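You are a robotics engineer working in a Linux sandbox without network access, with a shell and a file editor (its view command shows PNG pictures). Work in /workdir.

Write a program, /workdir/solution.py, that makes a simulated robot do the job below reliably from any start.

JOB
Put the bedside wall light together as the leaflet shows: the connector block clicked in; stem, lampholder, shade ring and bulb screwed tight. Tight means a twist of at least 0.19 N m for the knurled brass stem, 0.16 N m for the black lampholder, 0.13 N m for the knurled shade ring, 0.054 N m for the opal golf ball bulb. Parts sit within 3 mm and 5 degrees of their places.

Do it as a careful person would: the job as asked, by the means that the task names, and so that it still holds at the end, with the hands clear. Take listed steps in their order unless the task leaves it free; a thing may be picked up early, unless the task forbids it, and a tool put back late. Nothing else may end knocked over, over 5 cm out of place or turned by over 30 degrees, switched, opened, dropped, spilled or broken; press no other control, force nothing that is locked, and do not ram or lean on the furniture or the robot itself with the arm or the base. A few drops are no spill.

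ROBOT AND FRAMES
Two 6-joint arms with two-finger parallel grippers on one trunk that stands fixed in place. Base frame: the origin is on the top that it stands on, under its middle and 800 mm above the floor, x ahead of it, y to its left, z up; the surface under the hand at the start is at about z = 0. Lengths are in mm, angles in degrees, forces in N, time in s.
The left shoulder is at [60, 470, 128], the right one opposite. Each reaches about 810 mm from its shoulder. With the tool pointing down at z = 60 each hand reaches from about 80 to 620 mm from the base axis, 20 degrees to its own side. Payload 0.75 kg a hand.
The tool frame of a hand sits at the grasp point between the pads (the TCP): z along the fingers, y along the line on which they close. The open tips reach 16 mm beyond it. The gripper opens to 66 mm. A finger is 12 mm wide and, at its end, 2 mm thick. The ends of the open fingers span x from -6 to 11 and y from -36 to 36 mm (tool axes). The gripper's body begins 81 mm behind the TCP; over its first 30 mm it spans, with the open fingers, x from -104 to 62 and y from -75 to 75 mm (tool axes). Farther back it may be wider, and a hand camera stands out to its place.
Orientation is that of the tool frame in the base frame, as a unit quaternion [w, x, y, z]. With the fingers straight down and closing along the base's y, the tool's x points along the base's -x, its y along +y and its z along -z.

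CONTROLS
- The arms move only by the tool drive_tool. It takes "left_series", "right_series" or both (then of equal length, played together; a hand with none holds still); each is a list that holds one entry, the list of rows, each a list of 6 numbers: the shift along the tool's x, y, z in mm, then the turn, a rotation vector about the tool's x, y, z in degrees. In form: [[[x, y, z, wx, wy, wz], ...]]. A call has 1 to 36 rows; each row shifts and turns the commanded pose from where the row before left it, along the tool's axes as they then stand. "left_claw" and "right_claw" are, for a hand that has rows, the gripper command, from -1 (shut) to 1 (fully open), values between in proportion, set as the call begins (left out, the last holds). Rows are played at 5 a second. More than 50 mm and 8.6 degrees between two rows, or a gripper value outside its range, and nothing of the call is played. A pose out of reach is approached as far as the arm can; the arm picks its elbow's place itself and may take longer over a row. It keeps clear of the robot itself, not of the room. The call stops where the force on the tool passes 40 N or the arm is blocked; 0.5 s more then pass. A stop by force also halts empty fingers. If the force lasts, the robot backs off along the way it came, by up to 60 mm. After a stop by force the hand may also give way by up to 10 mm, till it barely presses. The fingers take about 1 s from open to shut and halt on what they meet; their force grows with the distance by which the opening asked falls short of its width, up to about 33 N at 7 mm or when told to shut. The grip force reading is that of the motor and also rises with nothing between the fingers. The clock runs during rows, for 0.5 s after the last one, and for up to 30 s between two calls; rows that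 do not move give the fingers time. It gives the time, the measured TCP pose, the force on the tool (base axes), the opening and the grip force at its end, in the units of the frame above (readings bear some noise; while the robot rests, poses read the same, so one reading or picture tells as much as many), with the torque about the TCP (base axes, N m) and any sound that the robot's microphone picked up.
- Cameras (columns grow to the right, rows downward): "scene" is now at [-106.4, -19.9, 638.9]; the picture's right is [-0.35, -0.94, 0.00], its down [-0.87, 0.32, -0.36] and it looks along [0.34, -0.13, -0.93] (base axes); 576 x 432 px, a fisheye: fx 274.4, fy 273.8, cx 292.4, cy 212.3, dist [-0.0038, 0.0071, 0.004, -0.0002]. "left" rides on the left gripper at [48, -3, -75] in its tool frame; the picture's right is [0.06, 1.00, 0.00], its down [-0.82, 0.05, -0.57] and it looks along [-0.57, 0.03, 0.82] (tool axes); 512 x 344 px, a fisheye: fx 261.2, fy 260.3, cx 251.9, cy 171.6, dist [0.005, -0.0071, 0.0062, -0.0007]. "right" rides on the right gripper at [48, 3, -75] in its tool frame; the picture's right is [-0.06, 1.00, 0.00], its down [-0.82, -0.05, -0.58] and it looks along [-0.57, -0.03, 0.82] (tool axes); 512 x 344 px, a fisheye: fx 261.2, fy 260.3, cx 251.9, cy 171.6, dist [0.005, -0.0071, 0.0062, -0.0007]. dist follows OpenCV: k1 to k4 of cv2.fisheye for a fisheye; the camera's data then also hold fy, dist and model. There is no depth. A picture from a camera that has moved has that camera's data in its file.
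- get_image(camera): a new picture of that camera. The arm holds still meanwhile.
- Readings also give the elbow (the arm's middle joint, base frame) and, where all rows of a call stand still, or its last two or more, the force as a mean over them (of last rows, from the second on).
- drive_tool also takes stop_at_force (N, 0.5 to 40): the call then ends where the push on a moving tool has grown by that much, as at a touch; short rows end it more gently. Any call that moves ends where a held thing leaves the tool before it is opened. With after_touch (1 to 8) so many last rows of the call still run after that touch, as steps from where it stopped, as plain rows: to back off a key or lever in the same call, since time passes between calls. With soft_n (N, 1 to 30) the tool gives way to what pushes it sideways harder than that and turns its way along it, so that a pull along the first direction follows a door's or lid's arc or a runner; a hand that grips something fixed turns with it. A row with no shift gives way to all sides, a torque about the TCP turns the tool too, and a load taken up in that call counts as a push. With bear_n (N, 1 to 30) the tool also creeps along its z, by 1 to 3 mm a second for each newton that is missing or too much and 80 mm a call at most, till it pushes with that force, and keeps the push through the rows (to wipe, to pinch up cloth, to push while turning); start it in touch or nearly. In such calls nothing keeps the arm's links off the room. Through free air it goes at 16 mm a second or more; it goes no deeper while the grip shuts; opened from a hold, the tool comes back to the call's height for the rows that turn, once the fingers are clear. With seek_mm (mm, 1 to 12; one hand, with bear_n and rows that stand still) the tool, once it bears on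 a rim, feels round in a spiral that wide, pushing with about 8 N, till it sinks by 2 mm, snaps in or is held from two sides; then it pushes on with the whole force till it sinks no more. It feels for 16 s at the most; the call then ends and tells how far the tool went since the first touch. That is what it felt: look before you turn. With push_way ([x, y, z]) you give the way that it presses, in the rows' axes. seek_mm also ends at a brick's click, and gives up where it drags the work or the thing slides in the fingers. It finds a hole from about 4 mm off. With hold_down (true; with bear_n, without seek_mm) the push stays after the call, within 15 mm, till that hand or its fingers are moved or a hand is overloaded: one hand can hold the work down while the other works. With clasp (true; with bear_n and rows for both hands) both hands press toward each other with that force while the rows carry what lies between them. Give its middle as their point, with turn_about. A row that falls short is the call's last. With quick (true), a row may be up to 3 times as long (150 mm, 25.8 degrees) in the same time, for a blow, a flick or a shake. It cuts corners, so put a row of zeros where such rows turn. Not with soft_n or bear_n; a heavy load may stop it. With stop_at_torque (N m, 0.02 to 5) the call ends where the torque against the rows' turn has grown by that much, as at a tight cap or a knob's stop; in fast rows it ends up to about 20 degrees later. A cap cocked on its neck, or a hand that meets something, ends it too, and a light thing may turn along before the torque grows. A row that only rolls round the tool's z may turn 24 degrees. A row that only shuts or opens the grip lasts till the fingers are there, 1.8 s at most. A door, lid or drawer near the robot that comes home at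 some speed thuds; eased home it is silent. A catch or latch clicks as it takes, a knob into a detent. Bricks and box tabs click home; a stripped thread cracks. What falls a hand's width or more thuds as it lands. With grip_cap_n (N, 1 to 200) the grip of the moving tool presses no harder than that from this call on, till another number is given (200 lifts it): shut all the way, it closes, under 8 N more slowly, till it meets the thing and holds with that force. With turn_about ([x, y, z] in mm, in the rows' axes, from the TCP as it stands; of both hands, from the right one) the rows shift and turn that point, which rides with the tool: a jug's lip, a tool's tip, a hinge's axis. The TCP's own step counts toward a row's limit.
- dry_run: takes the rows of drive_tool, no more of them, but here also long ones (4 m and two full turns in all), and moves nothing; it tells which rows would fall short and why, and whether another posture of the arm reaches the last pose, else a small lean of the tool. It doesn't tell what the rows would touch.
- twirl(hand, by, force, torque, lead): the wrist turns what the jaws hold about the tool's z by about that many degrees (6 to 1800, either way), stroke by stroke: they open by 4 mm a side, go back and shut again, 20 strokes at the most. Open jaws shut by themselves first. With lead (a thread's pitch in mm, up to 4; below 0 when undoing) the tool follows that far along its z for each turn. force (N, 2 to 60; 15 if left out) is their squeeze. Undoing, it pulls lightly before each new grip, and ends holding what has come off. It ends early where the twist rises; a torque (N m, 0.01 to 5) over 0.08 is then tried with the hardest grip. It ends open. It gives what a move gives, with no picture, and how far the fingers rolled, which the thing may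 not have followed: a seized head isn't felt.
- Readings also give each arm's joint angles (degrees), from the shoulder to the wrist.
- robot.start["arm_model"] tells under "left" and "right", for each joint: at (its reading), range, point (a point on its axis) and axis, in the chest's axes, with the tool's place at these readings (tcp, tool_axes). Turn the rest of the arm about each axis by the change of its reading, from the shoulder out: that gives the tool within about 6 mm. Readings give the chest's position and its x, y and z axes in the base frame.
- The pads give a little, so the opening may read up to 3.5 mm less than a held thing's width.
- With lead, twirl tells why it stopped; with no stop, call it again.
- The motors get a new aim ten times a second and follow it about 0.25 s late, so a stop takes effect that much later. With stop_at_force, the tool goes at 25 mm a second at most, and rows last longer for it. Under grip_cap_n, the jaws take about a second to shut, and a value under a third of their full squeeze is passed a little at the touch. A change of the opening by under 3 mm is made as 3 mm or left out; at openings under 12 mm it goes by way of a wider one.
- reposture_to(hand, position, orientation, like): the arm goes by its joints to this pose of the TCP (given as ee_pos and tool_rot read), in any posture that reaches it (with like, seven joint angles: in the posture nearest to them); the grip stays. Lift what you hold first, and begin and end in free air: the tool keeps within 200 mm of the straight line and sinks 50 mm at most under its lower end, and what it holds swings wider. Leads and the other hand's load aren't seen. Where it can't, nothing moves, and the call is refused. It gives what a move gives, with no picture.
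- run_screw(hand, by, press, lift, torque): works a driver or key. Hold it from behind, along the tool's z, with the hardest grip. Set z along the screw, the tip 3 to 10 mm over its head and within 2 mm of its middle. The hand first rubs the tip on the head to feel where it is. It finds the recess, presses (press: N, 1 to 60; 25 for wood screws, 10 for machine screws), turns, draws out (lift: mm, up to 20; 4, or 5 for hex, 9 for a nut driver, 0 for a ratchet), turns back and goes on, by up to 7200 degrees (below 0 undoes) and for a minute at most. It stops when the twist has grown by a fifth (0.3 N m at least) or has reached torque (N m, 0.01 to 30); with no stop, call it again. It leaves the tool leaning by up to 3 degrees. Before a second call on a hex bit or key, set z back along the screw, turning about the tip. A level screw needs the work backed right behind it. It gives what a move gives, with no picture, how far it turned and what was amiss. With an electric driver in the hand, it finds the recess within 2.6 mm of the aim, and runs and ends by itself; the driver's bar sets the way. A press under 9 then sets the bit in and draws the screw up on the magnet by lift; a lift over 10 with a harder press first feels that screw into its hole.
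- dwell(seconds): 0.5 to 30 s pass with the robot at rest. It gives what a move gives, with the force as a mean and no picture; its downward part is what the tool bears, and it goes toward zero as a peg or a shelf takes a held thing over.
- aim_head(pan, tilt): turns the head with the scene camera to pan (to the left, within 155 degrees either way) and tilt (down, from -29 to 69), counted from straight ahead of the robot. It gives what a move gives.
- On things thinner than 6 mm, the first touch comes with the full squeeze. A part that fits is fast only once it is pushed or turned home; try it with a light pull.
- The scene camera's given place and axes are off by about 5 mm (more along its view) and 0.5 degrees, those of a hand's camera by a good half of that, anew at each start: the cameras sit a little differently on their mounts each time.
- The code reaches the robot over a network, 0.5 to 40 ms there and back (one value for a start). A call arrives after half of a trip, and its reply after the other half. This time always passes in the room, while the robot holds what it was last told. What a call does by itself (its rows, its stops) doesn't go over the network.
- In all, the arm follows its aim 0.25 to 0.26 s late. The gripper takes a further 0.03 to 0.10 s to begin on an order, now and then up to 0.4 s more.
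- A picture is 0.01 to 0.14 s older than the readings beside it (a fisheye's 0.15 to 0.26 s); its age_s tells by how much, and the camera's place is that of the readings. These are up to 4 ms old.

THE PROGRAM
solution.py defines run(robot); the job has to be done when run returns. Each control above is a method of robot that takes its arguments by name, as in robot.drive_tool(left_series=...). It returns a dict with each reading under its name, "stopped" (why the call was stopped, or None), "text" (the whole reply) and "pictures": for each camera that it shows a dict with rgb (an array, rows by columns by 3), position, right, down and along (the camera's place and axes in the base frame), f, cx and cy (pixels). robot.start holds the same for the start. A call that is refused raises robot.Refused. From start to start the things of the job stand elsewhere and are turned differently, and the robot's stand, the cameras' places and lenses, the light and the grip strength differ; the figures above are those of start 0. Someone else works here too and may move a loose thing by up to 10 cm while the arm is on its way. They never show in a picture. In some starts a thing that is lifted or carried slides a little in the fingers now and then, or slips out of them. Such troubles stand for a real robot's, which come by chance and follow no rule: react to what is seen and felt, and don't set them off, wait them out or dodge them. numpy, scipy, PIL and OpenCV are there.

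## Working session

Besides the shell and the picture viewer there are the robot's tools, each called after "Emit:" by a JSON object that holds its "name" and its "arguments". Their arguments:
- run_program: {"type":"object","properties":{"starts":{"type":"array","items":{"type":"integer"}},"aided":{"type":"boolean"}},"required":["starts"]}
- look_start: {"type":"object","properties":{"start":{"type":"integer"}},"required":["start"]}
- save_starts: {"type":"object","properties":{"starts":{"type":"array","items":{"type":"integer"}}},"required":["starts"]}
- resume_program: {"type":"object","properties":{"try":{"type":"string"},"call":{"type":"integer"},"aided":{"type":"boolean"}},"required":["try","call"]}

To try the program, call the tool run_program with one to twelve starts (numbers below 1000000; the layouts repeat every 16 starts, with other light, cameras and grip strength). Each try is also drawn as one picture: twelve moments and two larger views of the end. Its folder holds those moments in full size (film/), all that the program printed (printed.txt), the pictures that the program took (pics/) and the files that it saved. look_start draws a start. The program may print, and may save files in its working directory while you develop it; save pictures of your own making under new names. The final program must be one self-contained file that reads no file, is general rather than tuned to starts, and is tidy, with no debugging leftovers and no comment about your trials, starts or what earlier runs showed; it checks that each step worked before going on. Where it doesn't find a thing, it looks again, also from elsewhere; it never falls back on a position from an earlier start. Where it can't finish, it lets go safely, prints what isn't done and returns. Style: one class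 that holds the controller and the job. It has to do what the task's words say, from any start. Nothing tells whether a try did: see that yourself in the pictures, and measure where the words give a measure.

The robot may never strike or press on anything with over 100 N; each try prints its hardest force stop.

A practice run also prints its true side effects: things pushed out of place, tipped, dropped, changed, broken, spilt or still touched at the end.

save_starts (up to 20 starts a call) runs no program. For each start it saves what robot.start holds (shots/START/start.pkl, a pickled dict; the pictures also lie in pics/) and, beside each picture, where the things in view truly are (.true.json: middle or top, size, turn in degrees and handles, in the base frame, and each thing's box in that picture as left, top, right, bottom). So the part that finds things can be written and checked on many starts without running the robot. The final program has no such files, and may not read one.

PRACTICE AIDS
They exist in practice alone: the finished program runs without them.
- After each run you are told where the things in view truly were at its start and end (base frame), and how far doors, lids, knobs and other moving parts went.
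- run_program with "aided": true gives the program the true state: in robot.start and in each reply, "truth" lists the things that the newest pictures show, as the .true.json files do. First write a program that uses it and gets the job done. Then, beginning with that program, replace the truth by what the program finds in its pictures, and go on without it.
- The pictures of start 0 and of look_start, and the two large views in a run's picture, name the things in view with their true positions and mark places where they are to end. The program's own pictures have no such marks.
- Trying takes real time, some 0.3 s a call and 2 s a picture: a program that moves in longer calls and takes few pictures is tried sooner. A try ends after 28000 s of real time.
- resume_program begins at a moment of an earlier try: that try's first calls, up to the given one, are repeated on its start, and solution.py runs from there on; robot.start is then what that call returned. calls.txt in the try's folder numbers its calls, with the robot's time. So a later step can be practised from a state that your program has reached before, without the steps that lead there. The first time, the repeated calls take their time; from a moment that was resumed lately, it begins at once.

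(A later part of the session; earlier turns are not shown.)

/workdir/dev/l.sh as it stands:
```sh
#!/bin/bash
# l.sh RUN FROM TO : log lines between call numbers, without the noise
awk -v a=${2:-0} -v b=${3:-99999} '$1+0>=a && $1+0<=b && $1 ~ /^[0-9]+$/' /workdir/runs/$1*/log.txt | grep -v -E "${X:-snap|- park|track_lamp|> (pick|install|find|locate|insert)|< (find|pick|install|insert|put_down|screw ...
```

```bash
cd /workdir && cat dev/x_drop.py dev/ck.py b.sh; sed -n 1,93p src/g_search.py; grep -n "XX\|!! .*thud" runs/028_start30/log.txt | cut -c1-200
```

```text
import random
DROP = None
def main(d):
    rng = random.Random(int(1000 * sum(d.arms[0].command) + d.spy.start['pictures']['scene']['f'] * 1000)); todo = {p.name for p in d.parts if DROP is None or p.name in DROP}; send = d.send; carry = d.carry; state = {}
    def carry2(arm, T):
        state['on'] = arm.held.name in todo; state['part'] = arm.held.name
        try: carry(arm, T)
        finally: state['on'] = False
    def send2(arm, commands, *a, **k):
        if state.get('on') and arm.held and len(commands) > 3:
            state['on'] = False; todo.discard(state['part']); cut = rng.randrange(1, len(commands))
            send(arm, commands[:cut]); d.say('DROP', state['part'], 'row', cut, 'of', len(commands), d.state(arm))
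            send(arm, [arm.command] * 4, min(66, arm.width + (50 if arm.held is d.shade else 14)), grip_cap_n=200)
            send(arm, [arm.command] * 6, 0); return False
        return send(arm, commands, *a, **k)
    d.send, d.carry = send2, carry2
    fit = d.fit
    def fit2(part): d.fails = 4; fit(part)
    d.fit = fit2
    d.work()
"""ck.py RUN CALL -> writes /tmp/ck.py with the checkpoint"""
import sys,pickle,zlib,base64
D=pickle.load(open(__import__('glob').glob(f'/workdir/runs/{sys.argv[1]}*/log.pkl')[0],'rb'))
if len(sys.argv)<3: print({k:v['tag'] for k,v in D['marks'].items()})
else: open('/tmp/ck.py','w').write('CHECKPOINT=%r\n'%base64.b64encode(zlib.compress(pickle.dumps(D['marks'][int(sys.argv[2])]))))
#!/bin/bash
# b.sh exp.py -> builds solution.py with the dev helpers and an experiment
cd /workdir; cat src/[a-y]_*.py dev/devbase.py "$@" > solution.py; python3 -m py_compile solution.py


# --------------------------------------------------------------- searching

TABLE_TONES = np.array([.42, .15, .12])


def on_board(x, y, margin=0.):
    return (np.abs(x) < 140 - margin) & (np.abs(y) < 360 - margin)


def floor_pixels(picture, centre, half, spacing, height):
    """The pixels of a grid on a level plane; half counts its steps to each side of the centre."""
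    x, y = np.mgrid[-half[0]:half[0] + 1, -half[1]:half[1] + 1] * spacing
    return project(picture, apply(inv(picture.pose), np.dstack([x + centre[0], y + centre[1], 0 * x + height])))


def cast(points, eye, centre, half, spacing, height):
    """The shape that a body covers on that grid, as seen from the eye."""
    points, half = points[points[:, 2] < eye[2] - 20], np.array(half)
    at = eye[:2] + (points[:, :2] - eye[:2]) * (eye[2] - height) / (eye[2] - points[:, 2:])
    at = np.rint((at - centre) / spacing).astype(int) + half
    shape = np.zeros(2 * half + 1, np.uint8)
    shape[tuple(at[np.all((at >= 0) & (at <= 2 * half), 1)].T)] = 1
    return cv2.morphologyEx(shape, cv2.MORPH_CLOSE, np.ones((3, 3), np.uint8))


def mat_tones(picture):
    """The tones of the mat, the least red thing on the board; where it is out of sight, the table tells them."""
    x, y = np.mgrid[-200:141:8, -560:381:8].reshape(2, -1)
    mat, table = on_board(x, y, 8) & ((np.abs(x) > 60) | (np.abs(y) > 95)), ~on_board(x, y, -20)
    pixels = project(picture, apply(inv(picture.pose), np.c_[x, y, MAT_TOP * mat]))
    tones, seen = sample(picture.tones, pixels), shown(picture, pixels)
    if np.sum(mat & seen) < 150 and np.any(table & seen):
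        return np.median(tones[table & seen], 0) - TABLE_TONES
    tones = tones[mat & seen if np.any(mat & seen) else mat]
    return np.median(tones[np.abs(tones[:, 1] - np.sort(tones[:, 1])[len(tones) // 4]) < .03], 0)


def tint_of(picture, colour):
    """How much each pixel looks like the colour, from -1 to 1; zero where the robot hides it."""
    limits = np.array(colour.limits, np.float32)
    sums = (picture.tones - np.float32(mat_tones(picture))) @ limits[:, :3].T + limits[:, 3]
    return np.clip(sums.min(-1), -1, 1) * (picture.hidden == 0)


def tint_view(picture, part, tint, known, *grid):
    """The tint on a level grid, but for what the known points cover."""
    pixels = floor_pixels(picture, *grid)
    view = sample(tint, pixels) * shown(picture, pixels)
    if part.colour is RUDDY:
        view = cv2.morphologyEx(view, cv2.MORPH_CLOSE, np.ones((int(8 / grid[2]) | 1,) * 2, np.uint8))
    covered = cv2.dilate(cast(known, picture.pose[:3, 3], *grid), None, iterations=round(2.5 / grid[2]))
    return np.where(covered > 0, np.minimum(view, 0), view)


def patches(picture, part, tint, known, centre, half):
    """The middles and half widths of the patches of the part's colour that are about large enough."""
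    spacing, height = 2.5, 24
    half = (np.array(half) / spacing).astype(int)
    view = np.uint8(tint_view(picture, part, tint, known, centre, half, spacing, height) > 0)
    stats = cv2.connectedComponentsWithStats(cv2.morphologyEx(view, cv2.MORPH_OPEN, np.ones((3, 3), np.uint8)))[2][1:]
    return [(np.r_[centre + spacing * (box[1::-1] + box[3:1:-1] / 2 - half), height], spacing * box[2:4].max() / 2)
            for box in stats if .2 < box[4] * (spacing / part.radius) ** 2 < 20 and box[2:4].max() * spacing < 260]


def slopes_of(image):
    return np.dstack(np.gradient(cv2.GaussianBlur(image, (0, 0), 1.2)))


def poses_on(picture, part, tint, known, centre, ground, reach):
    """The poses near the centre, best first, in which the part fills a patch of its colour to its outline."""
    spacing, height, eye = np.clip(part.radius / 20, 1.2, 3), ground + 12, picture.pose[:3, 3]
    half, steps = int((1.6 * part.radius + 6) / spacing), int(reach / spacing)
    grid = centre, [half + steps] * 2, spacing, height
    view, pixels = np.maximum(tint_view(picture, part, tint, known, *grid), -.4), floor_pixels(picture, *grid)
    slopes = slopes_of(sample(picture.tones, pixels) @ np.float32(part.colour.look[:3]))
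    slopes *= (shown(picture, pixels) / (np.linalg.norm(slopes, axis=-1) + .015))[..., None]
    found = []
    for rest in part.rests + part.odd:
        yaws = range(0, 360, 15) if any(rest) else range(0, 180, 6)
        for yaw in [0] if part.round and rest[1] % 180 == 0 else yaws:
            T = resting(part, rest, yaw, *centre, ground)
            body = np.float32(cast(apply(T, part.skin), eye, centre, [half] * 2, spacing, height))
            rim, outline = cv2.dilate(body, None, iterations=int(5 / spacing) + 1) - body, slopes_of(body)
            fills = (cv2.matchTemplate(view, body / (body.sum() + 1), cv2.TM_CCORR)
                     - cv2.matchTemplate(np.maximum(view, 0), rim / (rim.sum() + 1), cv2.TM_CCORR))
            outline /= np.linalg.norm(outline, axis=-1).sum() + 1
            scores = .35 * fills + .65 * cv2.matchTemplate(slopes, outline, cv2.TM_CCORR)
            at = np.array(np.unravel_index(np.argmax(scores), scores.shape))
            found.append(Record(score=scores.max(), rest=rest, yaw=yaw, pose=shift(*(at - steps) * spacing) @ T))
    return sorted(found, key=lambda f: -f.score)

658: 579 1178    XX hover it slipped out of the fingers [r [ -2.9  -3.7 224.3] t16 r-93 o40.2 F[ -3.0 -12.4  -6.0] tw-0.01]
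```

```bash
cd /workdir && ./b.sh
```

```text
(no output)
```

Emit:
{"name": "run_program", "arguments": {"starts": [24,28,35,17,18,20,21,23], "aided": true}}

```text
start 24: the program ran to its end; ended at 1354 s after 662 calls; force stops 3, the hardest at 44 N; side effects: none; picture: runs/029_start24/film.png
truly, at the start (base frame, mm): brass wall light cover middle [295.0, 250.0, 25.0], turned -90.0 degrees; brass lampholder cup middle [410.0, 58.0, 20.0], turned -89.0 degrees; enamel dish shade middle [355.0, -155.0, 25.0], turned -90.0 degrees; lever connector block middle [210.0, 223.0, 19.0], turned 25.0 degrees; knurled brass stem middle [237.0, 84.0, 25.0], turned -155.0 degrees; black lampholder middle [371.0, 278.0, 31.0], turned 139.0 degrees; knurled shade ring middle [196.0, -111.0, 19.0], turned 37.0 degrees; opal golf ball bulb middle [310.0, -319.0, 27.0], turned -150.0 degrees; oak wall light pattress middle [310.0, 40.0, 40.0], turned -90.0 degrees; wall kit board middle [310.0, 40.0, 14.0], turned -90.0 degrees; arbor press ram middle [525.0, -280.0, 190.0], slid to -0.0 (shut 0.0, open 40.0); drill driver chuck middle [387.0, 460.0, 208.0], turned to -0.0 degrees (shut 0.0, open 360.0); bedside wall light leaflet middle [568.0, 58.0, 133.0], turned -90.0 degrees; fluted dowel middle [525.0, -280.0, 82.0], slid to 0.0 (shut 0.0, open 25.0); drill driver trigger middle [482.0, 460.0, 160.0], slid to -0.0 (shut 0.0, open 8.0); drill driver direction switch middle [512.0, 456.0, 175.0], slid to 0.0 (shut 0.0, open 8.0)
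truly, at the end (base frame, mm): brass wall light cover middle [310.0, 40.0, 43.0], turned 90.0 degrees; enamel dish shade middle [310.0, 40.0, 132.0], turned -23.0 degrees; opal golf ball bulb middle [288.0, -247.0, 30.0], turned 158.0 degrees; glue gun switch middle [300.0, -570.0, 149.0], turned to -8.0 degrees (shut -8.0, open 8.0); glue gun trigger middle [291.0, -554.0, 85.0], slid to -0.0 (shut 0.0, open 12.0); glue gun middle [286.0, -546.0, 73.0], turned -150.0 degrees; arbor press ram middle [525.0, -280.0, 190.0], slid to -0.0 (shut 0.0, open 40.0); arbor press lever middle [575.0, -328.0, 308.0], turned to -0.0 degrees (shut 0.0, open 100.0); dowel joint block middle [525.0, -280.0, 50.0], turned -90.0 degrees; glue stick middle [346.0, -649.0, 125.0], turned -150.0 degrees; oak wall light pattress middle [310.0, 40.0, 40.0], turned -91.0 degrees; wall kit board middle [310.0, 40.0, 14.0], turned -90.0 degrees; socket tester middle [250.0, -743.0, 140.0], turned -180.0 degrees; glue gun cord middle [349.0, -686.0, 13.0]
truly, parts that move: arbor press ram slides from 0 (shut) to 40 (open) mm: -0 at the start, -0 to -0 on the way, -0 at the end; drill driver chuck turns from 0 (shut) to 360 (open) degrees: -0 at the start, -0 to -0 on the way, -0 at the end; fluted dowel slides from 0 (shut) to 25 (open) mm: 0 at the start, 0 to 0 on the way, 0 at the end; drill driver trigger slides from 0 (shut) to 8 (open) mm: -0 at the start, -0 to -0 on the way, -0 at the end; drill driver direction switch slides from 0 (shut) to 8 (open) mm: 0 at the start, 0 to 0 on the way, 0 at the end; glue gun switch turns from -8 (shut) to 8 (open) degrees: -8 at the start, -8 to -8 on the way, -8 at the end; glue gun trigger slides from 0 (shut) to 12 (open) mm: -0 at the start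, -0 to -0 on the way, -0 at the end; drill driver battery release button slides from 0 (shut) to 4 (open) mm: -0 at the start, -0 to -0 on the way, -0 at the end
connector block: fitted
brass cover: fitted
stem: fitted
cup: fitted
lampholder: fitted
shade: it slipped out of the fingers
shade: fitted
shade ring: fitted
bulb: the hand met something
bulb: the hand met something
bulb: the hand met something
bulb: the arm has no free way
Stopped: dev: too many setbacks.
The left arm is not parked: the arm has no free way.
The right arm is not parked: the arm has no free way.
Not done: bulb.

start 28: the program ran to its end; ended at 1523 s after 709 calls; force stops 2, the hardest at 45 N; side effects: none; picture: runs/029_start28/film.png
truly, at the start (base frame, mm): brass wall light cover middle [365.0, 42.0, 25.0], turned -83.0 degrees; brass lampholder cup middle [225.0, 176.0, 20.0], turned 83.0 degrees; enamel dish shade middle [288.0, -191.0, 25.0], turned 86.0 degrees; lever connector block middle [164.0, 19.0, 19.0], turned -169.0 degrees; knurled brass stem middle [171.0, 279.0, 25.0], turned -9.0 degrees; black lampholder middle [366.0, 241.0, 31.0], turned -54.0 degrees; knurled shade ring middle [129.0, -145.0, 19.0], turned 144.0 degrees; opal golf ball bulb middle [391.0, -322.0, 29.0], turned -73.0 degrees; arbor press ram middle [475.0, -330.0, 190.0], slid to -0.0 (shut 0.0, open 40.0); drill driver chuck middle [337.0, 410.0, 208.0], turned to -0.0 degrees (shut 0.0, open 360.0); oak wall light pattress middle [260.0, -10.0, 40.0], turned -90.0 degrees; fluted dowel middle [475.0, -330.0, 82.0], slid to 0.0 (shut 0.0, open 25.0); wall kit board middle [260.0, -10.0, 14.0], turned -90.0 degrees; bedside wall light leaflet middle [535.0,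 15.0, 133.0], turned -88.0 degrees; drill driver trigger middle [432.0, 410.0, 160.0], slid to -0.0 (shut 0.0, open 8.0); dowel joint block middle [475.0, -330.0, 50.0], turned -90.0 degrees
truly, at the end (base frame, mm): brass wall light cover middle [259.0, -10.0, 43.0], turned -90.0 degrees; brass lampholder cup middle [260.0, -8.0, 104.0], turned 76.0 degrees; enamel dish shade middle [259.0, -9.0, 132.0], turned 80.0 degrees; knurled brass stem middle [260.0, -9.0, 83.0], turned -59.0 degrees; black lampholder middle [260.0, -9.0, 124.0], turned -178.0 degrees; knurled shade ring middle [260.0, -9.0, 129.0], turned -61.0 degrees; opal golf ball bulb middle [260.0, -9.0, 169.0], turned -9.0 degrees; drill driver chuck middle [337.0, 410.0, 208.0], turned to -0.0 degrees (shut 0.0, open 360.0); glue gun switch middle [250.0, -620.0, 149.0], turned to -8.0 degrees (shut -8.0, open 8.0); oak wall light pattress middle [260.0, -9.0, 40.0], turned -90.0 degrees; wall kit board middle [260.0, -10.0, 14.0], turned -90.0 degrees; glue gun middle [236.0, -596.0, 73.0], turned -150.0 degrees; drill driver trigger middle [432.0, 410.0, 160.0], slid to -0.0 (shut 0.0, open 8.0)
truly, parts that move: arbor press ram slides from 0 (shut) to 40 (open) mm: -0 at the start, -0 to -0 on the way, -0 at the end; drill driver chuck turns from 0 (shut) to 360 (open) degrees: -0 at the start, -0 to -0 on the way, -0 at the end; fluted dowel slides from 0 (shut) to 25 (open) mm: 0 at the start, 0 to 0 on the way, 0 at the end; drill driver trigger slides from 0 (shut) to 8 (open) mm: -0 at the start, -0 to -0 on the way, -0 at the end; drill driver direction switch slides from 0 (shut) to 8 (open) mm: 0 at the start, 0 to 0 on the way, 0 at the end; drill driver battery release button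 slides from 0 (shut) to 4 (open) mm: -0 at the start, -0 to -0 on the way, -0 at the end; glue gun switch turns from -8 (shut) to 8 (open) degrees: -8 at the start, -8 to -8 on the way, -8 at the end; arbor press lever turns from 0 (shut) to 100 (open) degrees: -0 at the start, -0 to -0 on the way, -0 at the end
connector block: fitted
brass cover: fitted
stem: fitted
cup: fitted
lampholder: fitted
shade: fitted
shade ring: fitted
bulb: the hand met something
bulb: fitted
The wall light is put together.

start 35: the program ran to its end; ended at 1326 s after 650 calls; force stops 0; side effects: none; picture: runs/029_start35/film.png
truly, at the start (base frame, mm): brass wall light cover middle [257.0, 160.0, 25.0], turned 98.0 degrees; brass lampholder cup middle [335.0, 150.0, 20.0], turned -90.0 degrees; enamel dish shade middle [305.0, -205.0, 25.0], turned -90.0 degrees; lever connector block middle [172.0, 269.0, 19.0], turned -147.0 degrees; knurled brass stem middle [189.0, 205.0, 25.0], turned 11.0 degrees; black lampholder middle [357.0, 209.0, 31.0], turned -57.0 degrees; knurled shade ring middle [180.0, -170.0, 19.0], turned -90.0 degrees; opal golf ball bulb middle [395.0, -330.0, 35.0], turned 123.0 degrees; arbor press ram middle [475.0, -330.0, 190.0], slid to -0.0 (shut 0.0, open 40.0); oak wall light pattress middle [260.0, -10.0, 40.0], turned -90.0 degrees; wall kit board middle [260.0, -10.0, 14.0], turned -90.0 degrees; bedside wall light leaflet middle [536.0, -14.0, 133.0], turned -92.0 degrees; drill driver chuck middle [337.0, 410.0, 208.0], turned to -0.0 degrees (shut 0.0, open 360.0); arbor press lever middle [525.0, -378.0, 308.0], turned to -0.0 degrees (shut 0.0, open 100.0); fluted dowel middle [475.0, -330.0, 82.0], slid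 to 0.0 (shut 0.0, open 25.0); laser level switch middle [540.0, 300.0, 88.0], turned to -8.0 degrees (shut -8.0, open 8.0)
truly, at the end (base frame, mm): brass wall light cover middle [260.0, -9.0, 43.0], turned 90.0 degrees; brass lampholder cup middle [261.0, -9.0, 104.0], turned -69.0 degrees; enamel dish shade middle [260.0, -9.0, 132.0], turned 97.0 degrees; knurled brass stem middle [261.0, -9.0, 83.0], turned -55.0 degrees; black lampholder middle [261.0, -9.0, 124.0], turned -67.0 degrees; knurled shade ring middle [261.0, -9.0, 129.0], turned 25.0 degrees; opal golf ball bulb middle [261.0, -9.0, 169.0], turned -138.0 degrees; drill driver chuck middle [337.0, 410.0, 208.0], turned to -0.0 degrees (shut 0.0, open 360.0); glue gun switch middle [250.0, -620.0, 149.0], turned to -8.0 degrees (shut -8.0, open 8.0); oak wall light pattress middle [261.0, -9.0, 40.0], turned -90.0 degrees; wall kit board middle [260.0, -10.0, 14.0], turned -90.0 degrees; glue gun middle [236.0, -596.0, 73.0], turned -150.0 degrees
truly, parts that move: arbor press ram slides from 0 (shut) to 40 (open) mm: -0 at the start, -0 to -0 on the way, -0 at the end; drill driver chuck turns from 0 (shut) to 360 (open) degrees: -0 at the start, -0 to -0 on the way, -0 at the end; arbor press lever turns from 0 (shut) to 100 (open) degrees: -0 at the start, -0 to -0 on the way, -0 at the end; fluted dowel slides from 0 (shut) to 25 (open) mm: 0 at the start, 0 to 0 on the way, 0 at the end; laser level switch turns from -8 (shut) to 8 (open) degrees: -8 at the start, -8 to -8 on the way, -8 at the end; drill driver trigger slides from 0 (shut) to 8 (open) mm: -0 at the start, -0 to -0 on the way, -0 at the end; drill driver direction switch slides from 0 (shut) to 8 (open) mm: 0 at the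 start, 0 to 0 on the way, 0 at the end; glue gun switch turns from -8 (shut) to 8 (open) degrees: -8 at the start, -8 to -8 on the way, -8 at the end
connector block: fitted
brass cover: fitted
stem: fitted
cup: fitted
lampholder: fitted
shade: fitted
shade ring: fitted
bulb: fitted
The wall light is put together.

start 17: the program ran to its end; ended at 1386 s after 693 calls; force stops 0; side effects: none; picture: runs/029_start17/film.png
truly, at the start (base frame, mm): brass wall light cover middle [295.0, 150.0, 25.0], turned -90.0 degrees; brass lampholder cup middle [414.0, -69.0, 20.0], turned -148.0 degrees; enamel dish shade middle [355.0, -255.0, 25.0], turned -90.0 degrees; lever connector block middle [237.0, 212.0, 19.0], turned 155.0 degrees; knurled brass stem middle [236.0, 155.0, 25.0], turned 102.0 degrees; black lampholder middle [414.0, 156.0, 31.0], turned -85.0 degrees; knurled shade ring middle [228.0, -149.0, 19.0], turned -91.0 degrees; opal golf ball bulb middle [317.0, -378.0, 30.0], turned -152.0 degrees; arbor press ram middle [525.0, -380.0, 190.0], slid to -0.0 (shut 0.0, open 40.0); arbor press lever middle [575.0, -428.0, 308.0], turned to -0.0 degrees (shut 0.0, open 100.0); fluted dowel middle [525.0, -380.0, 82.0], slid to 0.0 (shut 0.0, open 25.0); glue gun switch middle [300.0, -670.0, 149.0], turned to -8.0 degrees (shut -8.0, open 8.0); drill driver chuck middle [387.0, 360.0, 208.0], turned to -0.0 degrees (shut 0.0, open 360.0); dowel joint block middle [525.0, -380.0, 50.0], turned -90.0 degrees; glue gun trigger middle [291.0, -654.0, 85.0], slid to -0.0 (shut 0.0, open 12.0); glue gun middle [286.0, -646.0, 73.0], turned -150.0 degrees
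truly, at the end (base frame, mm): brass wall light cover middle [309.0, -57.0, 43.0], turned 90.0 degrees; enamel dish shade middle [311.0, -57.0, 132.0], turned -53.0 degrees; knurled brass stem middle [310.0, -58.0, 83.0], turned 160.0 degrees; black lampholder middle [310.0, -58.0, 124.0], turned 121.0 degrees; knurled shade ring middle [310.0, -58.0, 129.0], turned -149.0 degrees; opal golf ball bulb middle [310.0, -58.0, 169.0], turned -120.0 degrees; drill driver chuck middle [387.0, 360.0, 208.0], turned to -0.0 degrees (shut 0.0, open 360.0); opened caulk cartridge middle [309.0, 447.0, 29.0], turned -94.0 degrees; oak wall light pattress middle [310.0, -58.0, 40.0], turned -90.0 degrees; wall kit board middle [310.0, -59.0, 14.0], turned -90.0 degrees
truly, parts that move: arbor press ram slides from 0 (shut) to 40 (open) mm: -0 at the start, -0 to -0 on the way, -0 at the end; arbor press lever turns from 0 (shut) to 100 (open) degrees: -0 at the start, -0 to -0 on the way, -0 at the end; fluted dowel slides from 0 (shut) to 25 (open) mm: 0 at the start, 0 to 0 on the way, 0 at the end; glue gun switch turns from -8 (shut) to 8 (open) degrees: -8 at the start, -8 to -8 on the way, -8 at the end; drill driver chuck turns from 0 (shut) to 360 (open) degrees: -0 at the start, -0 to -0 on the way, -0 at the end; glue gun trigger slides from 0 (shut) to 12 (open) mm: -0 at the start, -0 to -0 on the way, -0 at the end; drill driver trigger slides from 0 (shut) to 8 (open) mm: -0 at the start, -0 to -0 on the way, -0 at the end; laser level switch turns from -8 (shut) to 8 (open) degrees: -8 at the start, -8 to -8 on the way, -8 at the end
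connector block: fitted
brass cover: fitted
stem: fitted
cup: fitted
lampholder: fitted
shade: fitted
shade ring: fitted
bulb: fitted
The wall light is put together.

start 18: the program ran to its end; ended at 1547 s after 715 calls; force stops 0; side effects: none; picture: runs/029_start18/film.png
truly, at the start (base frame, mm): brass wall light cover middle [295.0, 150.0, 25.0], turned -90.0 degrees; brass lampholder cup middle [398.0, 4.0, 20.0], turned -92.0 degrees; enamel dish shade middle [355.0, -255.0, 25.0], turned -90.0 degrees; lever connector block middle [211.0, -12.0, 19.0], turned 98.0 degrees; knurled brass stem middle [219.0, 193.0, 25.0], turned -166.0 degrees; black lampholder middle [425.0, 195.0, 31.0], turned 27.0 degrees; knurled shade ring middle [238.0, -213.0, 19.0], turned -166.0 degrees; opal golf ball bulb middle [411.0, -391.0, 30.0], turned 53.0 degrees; drill driver chuck middle [387.0, 360.0, 208.0], turned to -0.0 degrees (shut 0.0, open 360.0); oak wall light pattress middle [310.0, -60.0, 40.0], turned -90.0 degrees; wall kit board middle [310.0, -60.0, 14.0], turned -90.0 degrees; drill driver trigger middle [482.0, 360.0, 160.0], slid to -0.0 (shut 0.0, open 8.0); drill driver direction switch middle [512.0, 356.0, 175.0], slid to 0.0 (shut 0.0, open 8.0); drill driver middle [495.0, 360.0, 144.0], turned 90.0 degrees; bedside wall light leaflet middle [585.0, -57.0, 133.0], turned -88.0 degrees; laser level switch middle [590.0, 250.0, 88.0], turned to -8.0 degrees (shut -8.0, open 8.0)
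truly, at the end (base frame, mm): brass wall light cover middle [309.0, -62.0, 43.0], turned 90.0 degrees; brass lampholder cup middle [308.0, -62.0, 104.0], turned 153.0 degrees; enamel dish shade middle [310.0, -62.0, 132.0], turned 82.0 degrees; knurled brass stem middle [309.0, -62.0, 83.0], turned 122.0 degrees; black lampholder middle [309.0, -62.0, 124.0], turned 162.0 degrees; knurled shade ring middle [309.0, -62.0, 129.0], turned 49.0 degrees; opal golf ball bulb middle [309.0, -62.0, 169.0], turned 148.0 degrees; drill driver chuck middle [387.0, 360.0, 208.0], turned to -0.0 degrees (shut 0.0, open 360.0); oak wall light pattress middle [309.0, -62.0, 40.0], turned -90.0 degrees; wall kit board middle [310.0, -61.0, 14.0], turned -90.0 degrees
truly, parts that move: drill driver chuck turns from 0 (shut) to 360 (open) degrees: -0 at the start, -0 to -0 on the way, -0 at the end; drill driver trigger slides from 0 (shut) to 8 (open) mm: -0 at the start, -0 to -0 on the way, -0 at the end; drill driver direction switch slides from 0 (shut) to 8 (open) mm: 0 at the start, 0 to 0 on the way, 0 at the end; laser level switch turns from -8 (shut) to 8 (open) degrees: -8 at the start, -8 to -8 on the way, -8 at the end; drill driver battery release button slides from 0 (shut) to 4 (open) mm: -0 at the start, -0 to -0 on the way, -0 at the end; glue gun switch turns from -8 (shut) to 8 (open) degrees: -8 at the start, -8 to -8 on the way, -8 at the end; glue gun trigger slides from 0 (shut) to 12 (open) mm: -0 at the start, -0 to -0 on the way, -0 at the end; arbor press lever turns from 0 (shut) to 100 (open) degrees: -0 at the start, -0 to -0 on the way, -0 at the end
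connector block: fitted
brass cover: fitted
stem: it slipped out of the fingers
stem: fitted
cup: fitted
lampholder: fitted
shade: fitted
shade ring: it is no longer on its thread
shade ring: fitted
bulb: the fingers met something
bulb: fitted
The wall light is put together.

start 20: the program ran to its end; ended at 1289 s after 603 calls; force stops 0; side effects: none; picture: runs/029_start20/film.png
truly, at the start (base frame, mm): brass wall light cover middle [268.0, 207.0, 25.0], turned 162.0 degrees; brass lampholder cup middle [364.0, -47.0, 20.0], turned 162.0 degrees; enamel dish shade middle [305.0, -205.0, 25.0], turned -90.0 degrees; lever connector block middle [176.0, 15.0, 19.0], turned 170.0 degrees; knurled brass stem middle [175.0, 225.0, 40.0], turned -90.0 degrees; black lampholder middle [266.0, 98.0, 31.0], turned -25.0 degrees; knurled shade ring middle [143.0, -162.0, 19.0], turned 24.0 degrees; opal golf ball bulb middle [393.0, -331.0, 36.0], turned -165.0 degrees; arbor press ram middle [475.0, -330.0, 190.0], slid to -0.0 (shut 0.0, open 40.0); drill driver chuck middle [337.0, 410.0, 208.0], turned to -0.0 degrees (shut 0.0, open 360.0); oak wall light pattress middle [260.0, -10.0, 40.0], turned -90.0 degrees; wall kit board middle [260.0, -10.0, 14.0], turned -90.0 degrees; bedside wall light leaflet middle [528.0, 4.0, 133.0], turned -87.0 degrees; drill driver direction switch middle [462.0, 406.0, 175.0], slid to 0.0 (shut 0.0, open 8.0); drill driver middle [445.0, 410.0, 144.0], turned 90.0 degrees; laser level switch middle [540.0, 300.0, 88.0], turned to -8.0 degrees (shut -8.0, open 8.0)
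truly, at the end (base frame, mm): brass wall light cover middle [260.0, -7.0, 43.0], turned 90.0 degrees; enamel dish shade middle [259.0, -8.0, 132.0], turned 98.0 degrees; knurled brass stem middle [260.0, -8.0, 83.0], turned 68.0 degrees; black lampholder middle [260.0, -8.0, 124.0], turned 164.0 degrees; knurled shade ring middle [260.0, -8.0, 129.0], turned 175.0 degrees; opal golf ball bulb middle [260.0, -8.0, 169.0], turned -52.0 degrees; drill driver chuck middle [337.0, 410.0, 208.0], turned to -0.0 degrees (shut 0.0, open 360.0); oak wall light pattress middle [260.0, -8.0, 40.0], turned -90.0 degrees; wall kit board middle [260.0, -9.0, 14.0], turned -90.0 degrees; glue gun switch middle [250.0, -620.0, 149.0], turned to -8.0 degrees (shut -8.0, open 8.0); glue gun trigger middle [241.0, -604.0, 85.0], slid to -0.0 (shut 0.0, open 12.0); drill driver trigger middle [432.0, 410.0, 160.0], slid to -0.0 (shut 0.0, open 8.0)
truly, parts that move: arbor press ram slides from 0 (shut) to 40 (open) mm: -0 at the start, -0 to -0 on the way, -0 at the end; drill driver chuck turns from 0 (shut) to 360 (open) degrees: -0 at the start, -0 to -0 on the way, -0 at the end; drill driver direction switch slides from 0 (shut) to 8 (open) mm: 0 at the start, 0 to 0 on the way, 0 at the end; laser level switch turns from -8 (shut) to 8 (open) degrees: -8 at the start, -8 to -8 on the way, -8 at the end; drill driver battery release button slides from 0 (shut) to 4 (open) mm: -0 at the start, -0 to -0 on the way, -0 at the end; glue gun switch turns from -8 (shut) to 8 (open) degrees: -8 at the start, -8 to -8 on the way, -8 at the end; arbor press lever turns from 0 (shut) to 100 (open) degrees: -0 at the start, -0 to -0 on the way, -0 at the end; drill driver trigger slides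 from 0 (shut) to 8 (open) mm: -0 at the start, -0 to -0 on the way, -0 at the end
connector block: fitted
brass cover: fitted
stem: fitted
cup: fitted
lampholder: fitted
shade: fitted
shade ring: fitted
bulb: fitted
The wall light is put together.

start 21: the program ran to its end; ended at 1293 s after 614 calls; force stops 0; side effects: none; picture: runs/029_start21/film.png
truly, at the start (base frame, mm): brass wall light cover middle [306.0, 285.0, 25.0], turned -84.0 degrees; brass lampholder cup middle [377.0, 217.0, 20.0], turned -7.0 degrees; enamel dish shade middle [355.0, -105.0, 25.0], turned -90.0 degrees; lever connector block middle [206.0, 187.0, 19.0], turned -164.0 degrees; knurled brass stem middle [229.0, 271.0, 25.0], turned 144.0 degrees; black lampholder middle [429.0, 350.0, 31.0], turned 45.0 degrees; knurled shade ring middle [230.0, -70.0, 19.0], turned -90.0 degrees; opal golf ball bulb middle [444.0, -395.0, 18.0], turned 140.0 degrees; drill driver chuck middle [387.0, 510.0, 208.0], turned to -0.0 degrees (shut 0.0, open 360.0); oak wall light pattress middle [310.0, 90.0, 40.0], turned -90.0 degrees; wall kit board middle [310.0, 90.0, 14.0], turned -90.0 degrees; drill driver trigger middle [482.0, 510.0, 160.0], slid to -0.0 (shut 0.0, open 8.0); drill driver direction switch middle [512.0, 506.0, 175.0], slid to 0.0 (shut 0.0, open 8.0); drill driver middle [495.0, 510.0, 144.0], turned 90.0 degrees; arbor press ram middle [525.0, -230.0, 190.0], slid to -0.0 (shut 0.0, open 40.0); laser level switch middle [590.0, 400.0, 88.0], turned to -8.0 degrees (shut -8.0, open 8.0)
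truly, at the end (base frame, mm): brass wall light cover middle [309.0, 88.0, 43.0], turned -90.0 degrees; brass lampholder cup middle [309.0, 88.0, 104.0], turned -29.0 degrees; enamel dish shade middle [308.0, 90.0, 132.0], turned -23.0 degrees; knurled brass stem middle [309.0, 89.0, 83.0], turned -40.0 degrees; black lampholder middle [309.0, 89.0, 124.0], turned -153.0 degrees; knurled shade ring middle [309.0, 89.0, 129.0], turned 78.0 degrees; opal golf ball bulb middle [309.0, 89.0, 169.0], turned 81.0 degrees; glue gun switch middle [300.0, -520.0, 149.0], turned to -8.0 degrees (shut -8.0, open 8.0); glue gun trigger middle [291.0, -504.0, 85.0], slid to -0.0 (shut 0.0, open 12.0); glue gun middle [286.0, -496.0, 73.0], turned -150.0 degrees; oak wall light pattress middle [309.0, 89.0, 40.0], turned -90.0 degrees; wall kit board middle [310.0, 89.0, 14.0], turned -90.0 degrees
truly, parts that move: drill driver chuck turns from 0 (shut) to 360 (open) degrees: -0 at the start, -0 to -0 on the way, -0 at the end; drill driver trigger slides from 0 (shut) to 8 (open) mm: -0 at the start, -0 to -0 on the way, -0 at the end; drill driver direction switch slides from 0 (shut) to 8 (open) mm: 0 at the start, 0 to 0 on the way, 0 at the end; arbor press ram slides from 0 (shut) to 40 (open) mm: -0 at the start, -0 to -0 on the way, -0 at the end; laser level switch turns from -8 (shut) to 8 (open) degrees: -8 at the start, -8 to -8 on the way, -8 at the end; glue gun trigger slides from 0 (shut) to 12 (open) mm: -0 at the start, -0 to -0 on the way, -0 at the end; drill driver battery release button slides from 0 (shut) to 4 (open) mm: -0 at the start, -0 to -0 on the way, -0 at the end; fluted dowel slides from 0 (shut) to 25 (open) mm: 0 at the start, 0 to 0 on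 the way, 0 at the end
connector block: fitted
brass cover: fitted
stem: fitted
cup: fitted
lampholder: fitted
shade: fitted
shade ring: fitted
bulb: fitted
The wall light is put together.

start 23: the program ran to its end; ended at 1324 s after 638 calls; force stops 0; side effects: none; picture: runs/029_start23/film.png
truly, at the start (base frame, mm): brass wall light cover middle [253.0, 237.0, 25.0], turned -75.0 degrees; brass lampholder cup middle [253.0, 114.0, 20.0], turned 41.0 degrees; enamel dish shade middle [305.0, -205.0, 25.0], turned -90.0 degrees; lever connector block middle [183.0, -55.0, 19.0], turned 6.0 degrees; knurled brass stem middle [162.0, 205.0, 25.0], turned 67.0 degrees; black lampholder middle [345.0, -57.0, 31.0], turned -65.0 degrees; knurled shade ring middle [114.0, -157.0, 16.0], turned -120.0 degrees; opal golf ball bulb middle [292.0, -316.0, 30.0], turned 56.0 degrees; oak wall light pattress middle [260.0, -10.0, 40.0], turned -90.0 degrees; arbor press ram middle [475.0, -330.0, 190.0], slid to -0.0 (shut 0.0, open 40.0); wall kit board middle [260.0, -10.0, 14.0], turned -90.0 degrees; bedside wall light leaflet middle [535.0, -6.0, 133.0], turned -89.0 degrees; drill driver chuck middle [337.0, 410.0, 208.0], turned to -0.0 degrees (shut 0.0, open 360.0); laser level switch middle [540.0, 300.0, 88.0], turned to -8.0 degrees (shut -8.0, open 8.0); drill driver trigger middle [432.0, 410.0, 160.0], slid to -0.0 (shut 0.0, open 8.0); drill driver direction switch middle [462.0, 406.0, 175.0], slid to 0.0 (shut 0.0, open 8.0)
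truly, at the end (base frame, mm): brass wall light cover middle [260.0, -11.0, 43.0], turned -90.0 degrees; enamel dish shade middle [259.0, -10.0, 132.0], turned 43.0 degrees; knurled brass stem middle [260.0, -10.0, 83.0], turned -127.0 degrees; black lampholder middle [260.0, -10.0, 124.0], turned -43.0 degrees; knurled shade ring middle [260.0, -10.0, 129.0], turned -82.0 degrees; opal golf ball bulb middle [260.0, -10.0, 169.0], turned -28.0 degrees; drill driver chuck middle [337.0, 410.0, 208.0], turned to -0.0 degrees (shut 0.0, open 360.0); oak wall light pattress middle [260.0, -10.0, 40.0], turned -90.0 degrees; glue gun switch middle [250.0, -620.0, 149.0], turned to -8.0 degrees (shut -8.0, open 8.0); glue gun trigger middle [241.0, -604.0, 85.0], slid to -0.0 (shut 0.0, open 12.0); wall kit board middle [260.0, -11.0, 14.0], turned -90.0 degrees
truly, parts that move: arbor press ram slides from 0 (shut) to 40 (open) mm: -0 at the start, -0 to -0 on the way, -0 at the end; drill driver chuck turns from 0 (shut) to 360 (open) degrees: -0 at the start, -0 to -0 on the way, -0 at the end; laser level switch turns from -8 (shut) to 8 (open) degrees: -8 at the start, -8 to -8 on the way, -8 at the end; drill driver trigger slides from 0 (shut) to 8 (open) mm: -0 at the start, -0 to -0 on the way, -0 at the end; drill driver direction switch slides from 0 (shut) to 8 (open) mm: 0 at the start, 0 to 0 on the way, 0 at the end; drill driver battery release button slides from 0 (shut) to 4 (open) mm: -0 at the start, -0 to -0 on the way, -0 at the end; glue gun switch turns from -8 (shut) to 8 (open) degrees: -8 at the start, -8 to -8 on the way, -8 at the end; arbor press lever turns from 0 (shut) to 100 (open) degrees: -0 at the start, -0 to -0 on the way, -0 at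 the end
connector block: fitted
brass cover: fitted
stem: fitted
cup: fitted
lampholder: fitted
shade: it has been moved
shade: fitted
shade ring: fitted
bulb: fitted
The wall light is put together.
```

```bash
cd /workdir && grep -E "XX|!! " runs/029_*/log.txt | grep -v -E "torque grew|snap|click" | sed -E 's/ +/ /g; s/runs.029_start//; s/.log.txt//; s/the commanded pose is now the measured one//' | cut -c1-220; echo; n=$(grep -m1 "MARK find bulb" runs/029_start24/log.txt | awk '{print $1}'); X='- park|track_lamp|> (pick|install|find|locate|insert)|< (find|pick|install|insert|put_down|screw|fit)|- (survey|release)|fit bulb' W=220 dev/l.sh 029_start24 $n 640 | head -50
```

```text
18: 128 262 !! stopped in row 16 (left hand): the held thing left the tool;  | None
18: 128 266 XX carry it slipped out of the fingers [l [-93.8 189.1 68.5] t52 r-69 o0.0 F[-0.5 -1.7 1.2] tw-0.03]
18: 515 1087 XX regrip it is no longer on its thread [r [ -0.7 0.4 161.1] t1 r-165 o27.0 F[7.3 9.6 0.4] tw-0.02]
18: 606 1305 XX pick the fingers met something
23: 398 811 XX confirm it has been moved [r [ -51.9 -140.6 64.9] t58 r-130 o49.9 F[-1.1 -4.0 3.0] tw-0.01]
24: 387 798 !! stopped in row 5 (right hand): the held thing left the tool;  | None
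24: 387 801 XX carry it slipped out of the fingers [r [ -3.4 -134.8 144.2] t59 r-153 o0.0 F[ 0.5 0.6 -0.1] tw0.03]
24: 581 1193 !! stopped in row 13 (right hand): the force on the tool passed its limit at 40 N (the readings are from after the stop) (hand on the other arm);  | None
24: 581 1196 XX hover the hand met something [r [ -17.9 -292.4 211.1] t31 r-15 foot [ -44.9 -322.3 173.0] t44.4 o42.2 F[1.9 0.4 1.9] tw0.02]
24: 619 1268 !! stopped in row 9 (right hand): the force on the tool passed its limit at 44 N (the readings are from after the stop) (hand on the other arm);  | None
24: 619 1270 XX hover the hand met something [r [ -9.7 -324.2 196.6] t34 r-13 foot [ -40.4 -358.7 158.9] t50.4 o43.4 F[2.1 1.5 1.9] tw-0.02]
24: 658 1347 !! stopped in row 4 (right hand): the force on the tool passed its limit at 40 N (the readings are from after the stop) (hand on the other arm);  | None
24: 658 1348 XX hover the hand met something [r [-104.6 -366.5 219.9] t54 r-7 foot [-150.0 -398.3 198.8] t68.6 o43.4 F[-1.9 -3.0 -1.7] tw-0.02]
24: 659 1350 XX park the arm has no free way [l [ -84.0 -287.5 266.1] t68 r105 o66.0 F[-0.1 -7.8 5.1] tw-0.09]
24: 661 1351 !! None | thud
24: 662 1354 XX park the arm has no free way [l [ -84.8 -287.6 266.4] t68 r105 o66.0 F[-0.4 -6.4 4.1] tw-0.04]
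24: 662 1354 XX recover dev: too many setbacks
24: 662 1354 XX park the arm has no free way [l [ -84.8 -287.6 266.4] t68 r105 o66.0 F[-0.4 -6.4 4.1] tw-0.04]
24: 662 1354 XX park the arm has no free way [r [-102.3 -361.9 229.1] t53 r-5 o66.0 F[ 6.1 6.0 -2.4] tw-0.24]
28: 565 1201 !! stopped in row 9 (right hand): the force on the tool passed its limit at 42 N (the readings are from after the stop);  | None
28: 565 1203 XX lower the hand met something [r [ 9.2 -9.1 214.1] t105 r-27 foot [ 4.7 0.0 162.8] t2.5 o43.4 F[-2.8 -1.8 3.2] tw0.00]
28: 576 1226 !! stopped in row 3 (right hand): the force on the tool passed its limit at 45 N (the readings are from after the stop);  | None
28: 576 1228 XX lower the hand met something [r [ 130.3 -286.7 52.2] t59 r-96 foot [ 143.6 -260.2 9.0] t44.3 o43.4 F[-0.1 1.3 2.6] tw0.02]
grep: invalid option -- ' '
Usage: grep [OPTION]... PATTERNS [FILE]...
Try 'grep --help' for more information.
```

```bash
cd /workdir && export X='park $|track_lamp|> (pick|install|find|locate|insert)|< (find|pick|install|insert|put_down|screw|fit)|- (survey|release)|fit bulb'; n=$(grep -m1 "MARK find bulb" runs/029_start24/log.txt | awk '{print $1}');  W=200 dev/l.sh 029_start24 $n 583 | head -40; echo;  W=200 dev/l.sh 029_start28 540 590 | head -40
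```

```text
 552 1139 . snap left [-59.2 97.7 220.2] sd [3.0 1.9] [15.4 3.1] True
 552 1139 fit shade ring <[0.0 0.0 122.2] t0.0 h0> -> <[-0.2 0.0 121.9] t0.5 h0> 0.76 of 160
 552 1139 fit shade ring <[0.0 0.0 131.2] t0.0 h0> -> <[-0.4 0.2 131.8] t9.5 h0> 0.30 of 149
 552 1139 fit shade ring <[0.0 0.0 140.2] t0.0 h0> -> <[-1.1 0.3 136.2] t3.9 h0> 0.27 of 220
 552 1139 fit shade ring <[0.0 0.0 149.2] t0.0 h0> -> <[0.7 -0.1 148.0] t2.4 h0> 0.06 of 265
 552 1139 < inspect True shade ring: mine [-0.1 0.0 128.4] t0.5 ERR [-0.1 0.0 -0.6] t0 y-32 
 552 1139 == MARK find bulb
 553 1142 - park 
 556 1147 . snap right [-29.1 -381.9 190.1] sd [3.8 2.5] [16.0 -1.2] False
 558 1153 . snap right [25.9 -319.6 183.0] sd [3.8 2.5] [16.0 -1.2] False
 558 1153 < locate True bulb: mine [0.8 -359.4 27.0] t60.9 ERR [-5.4 -0.5 -0.0] t60 y-150 cpu 3
 558 1153 - choose_move move(bulb right tilt 15 w 45 final True <[-19.8 -385.7 8.3] t60.9 h52> -> <[0.0 0.0 132.0] t0.0 h60>) 
 560 1161 . snap right [-52.0 -30.0 266.2] SIGHT sd [3.6 2.0] [16.4 -1.9] True
 562 1166 . snap right [43.9 -303.3 154.6] sd [3.6 2.0] [16.4 -1.9] True
 562 1166 - confirm (<[-18.8 -387.0 8.4] t60.8 h53>,1.2) [r [33.0 -319.0 68.9] t45 r-16 o66.0 F[0.5 1.6 3.2] tw0.01] bulb: mine [1.5 -360.4 27.1] t60.8 ERR [-4.8 -1.5 0.1] t60 y-150 
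 564 1167 . snap right [34.3 -315.2 137.0] sd [3.6 2.0] [16.4 -1.9] True
 564 1167 - confirm (<[-18.8 -387.0 8.7] t60.7 h53>,0.4) [r [23.7 -332.3 51.5] t46 r-16 o66.0 F[6.7 6.3 -1.7] tw0.00] bulb: mine [1.2 -360.3 27.4] t60.7 ERR [-5.1 -1.4 0.4] t60 y-150 
 568 1175 - shut [r [12.6 -345.6 36.5] t46 r-15 o43.4 F[-1.6 -1.1 1.7] tw0.04] 
 570 1177 . snap right [23.2 -328.4 151.9] sd [3.6 2.0] [16.4 -1.9] True
 570 1177 - measure_held fit(0.76 of 74 x[3.8 -0.2 -3.7 0.2 -1.4 -0.0]) bulb: mine [3.5 -357.4 59.5] t59.1 ERR [-4.7 -1.4 1.5] t59 y-149 grip <[15.0 -0.3 53.2] t166.5 h179> 
 572 1179 . snap right [25.4 -324.7 311.3] sd [3.6 2.0] [16.4 -1.9] True
 572 1179 - measure_held fit(0.61 of 75 x[-0.4 0.3 -0.1 0.2 0.2 0.0]) bulb: mine [7.0 -353.6 218.5] t58.8 ERR [-4.2 -0.7 0.5] t58 y-149 grip <[14.8 -0.2 53.1] t166.3 h178> 
 572 1179 - carry [r [16.1 -341.3 225.7] t45 r-22 foot [-12.2 -380.2 198.7] t58.8 o42.2 F[0.4 -0.5 -4.9] tw0.01] 
 573 1179 . snap right [25.4 -324.8 311.5] sd [3.6 2.0] [16.4 -1.9] True
 575 1185 . snap left [-10.5 -199.1 292.0] sd [3.0 1.9] [15.4 3.1] True
 575 1185 - measure_held fit(0.60 of 78 x[-0.7 0.1 1.2 -0.1 0.4 0.0]) bulb: mine [6.9 -353.6 218.7] t58.8 ERR [-5.3 -0.8 -0.3] t58 y-149 grip <[14.3 -0.0 54.2] t165.9 h179> 
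 578 1190 . snap right [17.1 -284.2 276.9] sd [3.6 2.0] [16.4 -1.9] True
 579 1190 . snap left [1.6 -195.1 281.4] sd [3.0 1.9] [15.4 3.1] True
 579 1190 - measure_held fit(0.82 of 79 x[1.2 -0.1 -1.0 -1.1 -0.3 0.1]) bulb: mine [17.4 -291.3 178.3] t41.9 ERR [-3.6 -0.6 0.3] t42 y-141 grip <[15.2 0.7 53.3] t166.2 h-177> 
 581 1193 !! stopped in row 13 (right hand): the force on the tool passed its limit at 40 N (the readings are from after the stop) (hand on the other arm); the commanded pose is now the measured one |
 581 1196 XX hover the hand met something [r [-17.9 -292.4 211.1] t31 r-15 foot [-44.9 -322.3 173.0] t44.4 o42.2 F[1.9 0.4 1.9] tw0.02]
 581 1196 > recover move(bulb right tilt 15 w 45 final True <[-19.8 -385.7 8.3] t60.9 h52> -> <[0.0 0.0 132.0] t0.0 h60>)
 582 1198 > put_down right <[-19.8 -385.7 8.3] t60.9 h52>
 583 1203 - park 

 541 1154 . snap right [79.6 -331.7 159.7] sd [3.3 1.5] [3.1 1.5] True
 541 1154 - confirm (<[143.4 -261.0 -3.5] t44.3 h-111>,0.3) [r [112.0 -289.4 86.9] t21 r-36 o66.0 F[-1.1 0.9 3.3] tw-0.06] bulb: mine [133.8 -285.9 24.0] t44.3 ERR [-2.6 23.8 -5.0] t71 y-73 
 543 1156 . snap right [84.4 -332.6 139.5] sd [3.3 1.5] [3.1 1.5] True
 543 1156 - confirm (<[143.1 -261.1 -3.5] t44.4 h-111>,0.5) [r [117.7 -291.0 67.0] t21 r-34 o66.0 F[-1.1 0.1 2.7] tw0.06] bulb: mine [133.3 -286.1 23.9] t44.4 ERR [-3.1 23.6 -5.1] t71 y-73 
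 547 1164 - shut [r [126.5 -293.4 43.9] t21 r-33 o43.7 F[-0.2 -0.2 1.9] tw0.06] 
 549 1166 . snap right [93.4 -334.2 145.5] sd [3.3 1.5] [3.1 1.5] True
 549 1166 - measure_held fit(0.41 of 47 x[0.2 -0.6 0.5 -0.0 -0.5 0.0]) bulb: mine [132.9 -285.0 52.4] t44.7 ERR [-2.5 23.7 -5.6] t71 y-71 grip <[-36.0 -0.8 47.9] t134.6 h0> 
 552 1175 . snap right [30.2 -9.4 309.2] sd [3.3 1.5] [3.1 1.5] True
 552 1175 - measure_held fit(0.47 of 50 x[2.2 0.8 -0.8 -0.5 3.9 -0.4]) bulb: mine [1.6 -0.1 199.8] t3.5 ERR [13.6 -3.9 -19.2] t105 y-84 grip <[-35.2 0.7 49.8] t138.4 h-1> 
 552 1175 - carry [r [8.3 -4.4 221.7] t45 r85 foot [-0.2 1.4 161.6] t3.5 o43.7 F[-6.0 -9.1 -3.6] tw0.03] 
 553 1175 . snap right [30.2 -9.4 309.2] sd [3.3 1.5] [3.1 1.5] True
 555 1179 . snap left [-66.8 144.2 228.2] SIGHT sd [3.3 1.5] [-8.3 -0.2] True
 555 1179 - measure_held fit(0.44 of 136 x[-0.3 0.2 0.5 0.2 0.9 2.1]) bulb: mine [1.3 -10.8 203.9] t42.5 ERR [13.4 -14.6 -15.1] t105 y-84 grip <[-37.9 -33.4 27.6] t109.5 h41> 
 558 1189 . snap right [20.3 -70.3 272.2] sd [3.3 1.5] [3.1 1.5] True
 559 1189 . snap left [-65.3 143.5 229.0] SIGHT sd [3.3 1.5] [-8.1 -0.0] True
 559 1189 - measure_held fit(0.52 of 110 x[-0.1 -0.0 -0.0 -2.5 -0.7 5.8]) bulb: mine [-1.6 -11.4 195.6] t46.7 ERR [12.4 -11.2 -14.4] t108 y-91 grip <[-13.6 -50.4 -3.4] t76.3 h74> 
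 564 1201 - hover [r [9.9 -8.3 213.2] t105 r-27 foot [4.9 0.1 161.7] t1.6 o43.4 F[7.7 -5.9 31.5] tw0.38] 
 565 1201 !! stopped in row 9 (right hand): the force on the tool passed its limit at 42 N (the readings are from after the stop); the commanded pose is now the measured one | None
 565 1203 XX lower the hand met something [r [9.2 -9.1 214.1] t105 r-27 foot [4.7 0.0 162.8] t2.5 o43.4 F[-2.8 -1.8 3.2] tw0.00]
 565 1203 > recover move(bulb right tilt 45 w 45 final True <[143.6 -260.7 -3.5] t44.3 h-111> -> <[0.0 0.0 132.0] t0.0 h-30>)
 566 1206 > put_down right <[143.6 -260.7 -3.5] t44.3 h-111>
 567 1209 - park 
 570 1219 . snap right [187.2 -249.3 130.2] sd [3.3 1.5] [3.1 1.5] True
 570 1219 - measure_held fit(0.40 of 42 x[0.8 -0.2 0.2 -0.4 0.0 0.2]) bulb: mine [133.5 -287.3 56.2] t45.1 ERR [-2.5 23.7 -7.8] t80 y42 grip <[-12.6 -50.8 -2.9] t76.6 h74> 
 570 1219 - carry [r [130.4 -289.2 72.0] t58 r-98 foot [143.4 -262.0 29.2] t45.1 o43.4 F[-6.2 -5.6 0.7] tw0.05] 
 575 1226 - hover [r [130.5 -286.8 51.7] t59 r-96 foot [143.8 -260.4 8.5] t44.3 o43.4 F[-9.9 1.9 38.7] tw-0.40] 
 576 1226 !! stopped in row 3 (right hand): the force on the tool passed its limit at 45 N (the readings are from after the stop); the commanded pose is now the measured one | None
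 576 1228 XX lower the hand met something [r [130.3 -286.7 52.2] t59 r-96 foot [143.6 -260.2 9.0] t44.3 o43.4 F[-0.1 1.3 2.6] tw0.02]
 580 1234 - withdraw [r [139.9 -249.5 86.5] t59 r-99 o66.0 F[-4.8 -5.4 0.2] tw-0.05] 
 580 1234 < recover 
 580 1234 == MARK find bulb
 581 1238 - park 
 584 1242 . snap right [26.3 -338.8 171.3] sd [3.3 1.5] [3.1 1.5] True
 584 1242 < locate False bulb: mine [133.5 -287.3 56.2] t45.1 ERR [-58.5 179.7 38.2] t72 y178 
 584 1242 == MARK inspect bulb
 584 1242 > inspect bulb
 586 1246 . snap right [-94.5 -85.6 275.4] SIGHT sd [3.3 1.5] [3.3 1.5] True
 588 1250 . snap right [41.1 -81.0 308.6] SIGHT sd [3.3 1.5] [3.2 1.4] True
 588 1250 < inspect False bulb: unknown; true [192.0 -467.0 18.0] 
 590 1255 . snap right [65.0 -536.8 260.6] sd [3.3 1.5] [3.2 1.4] True
```

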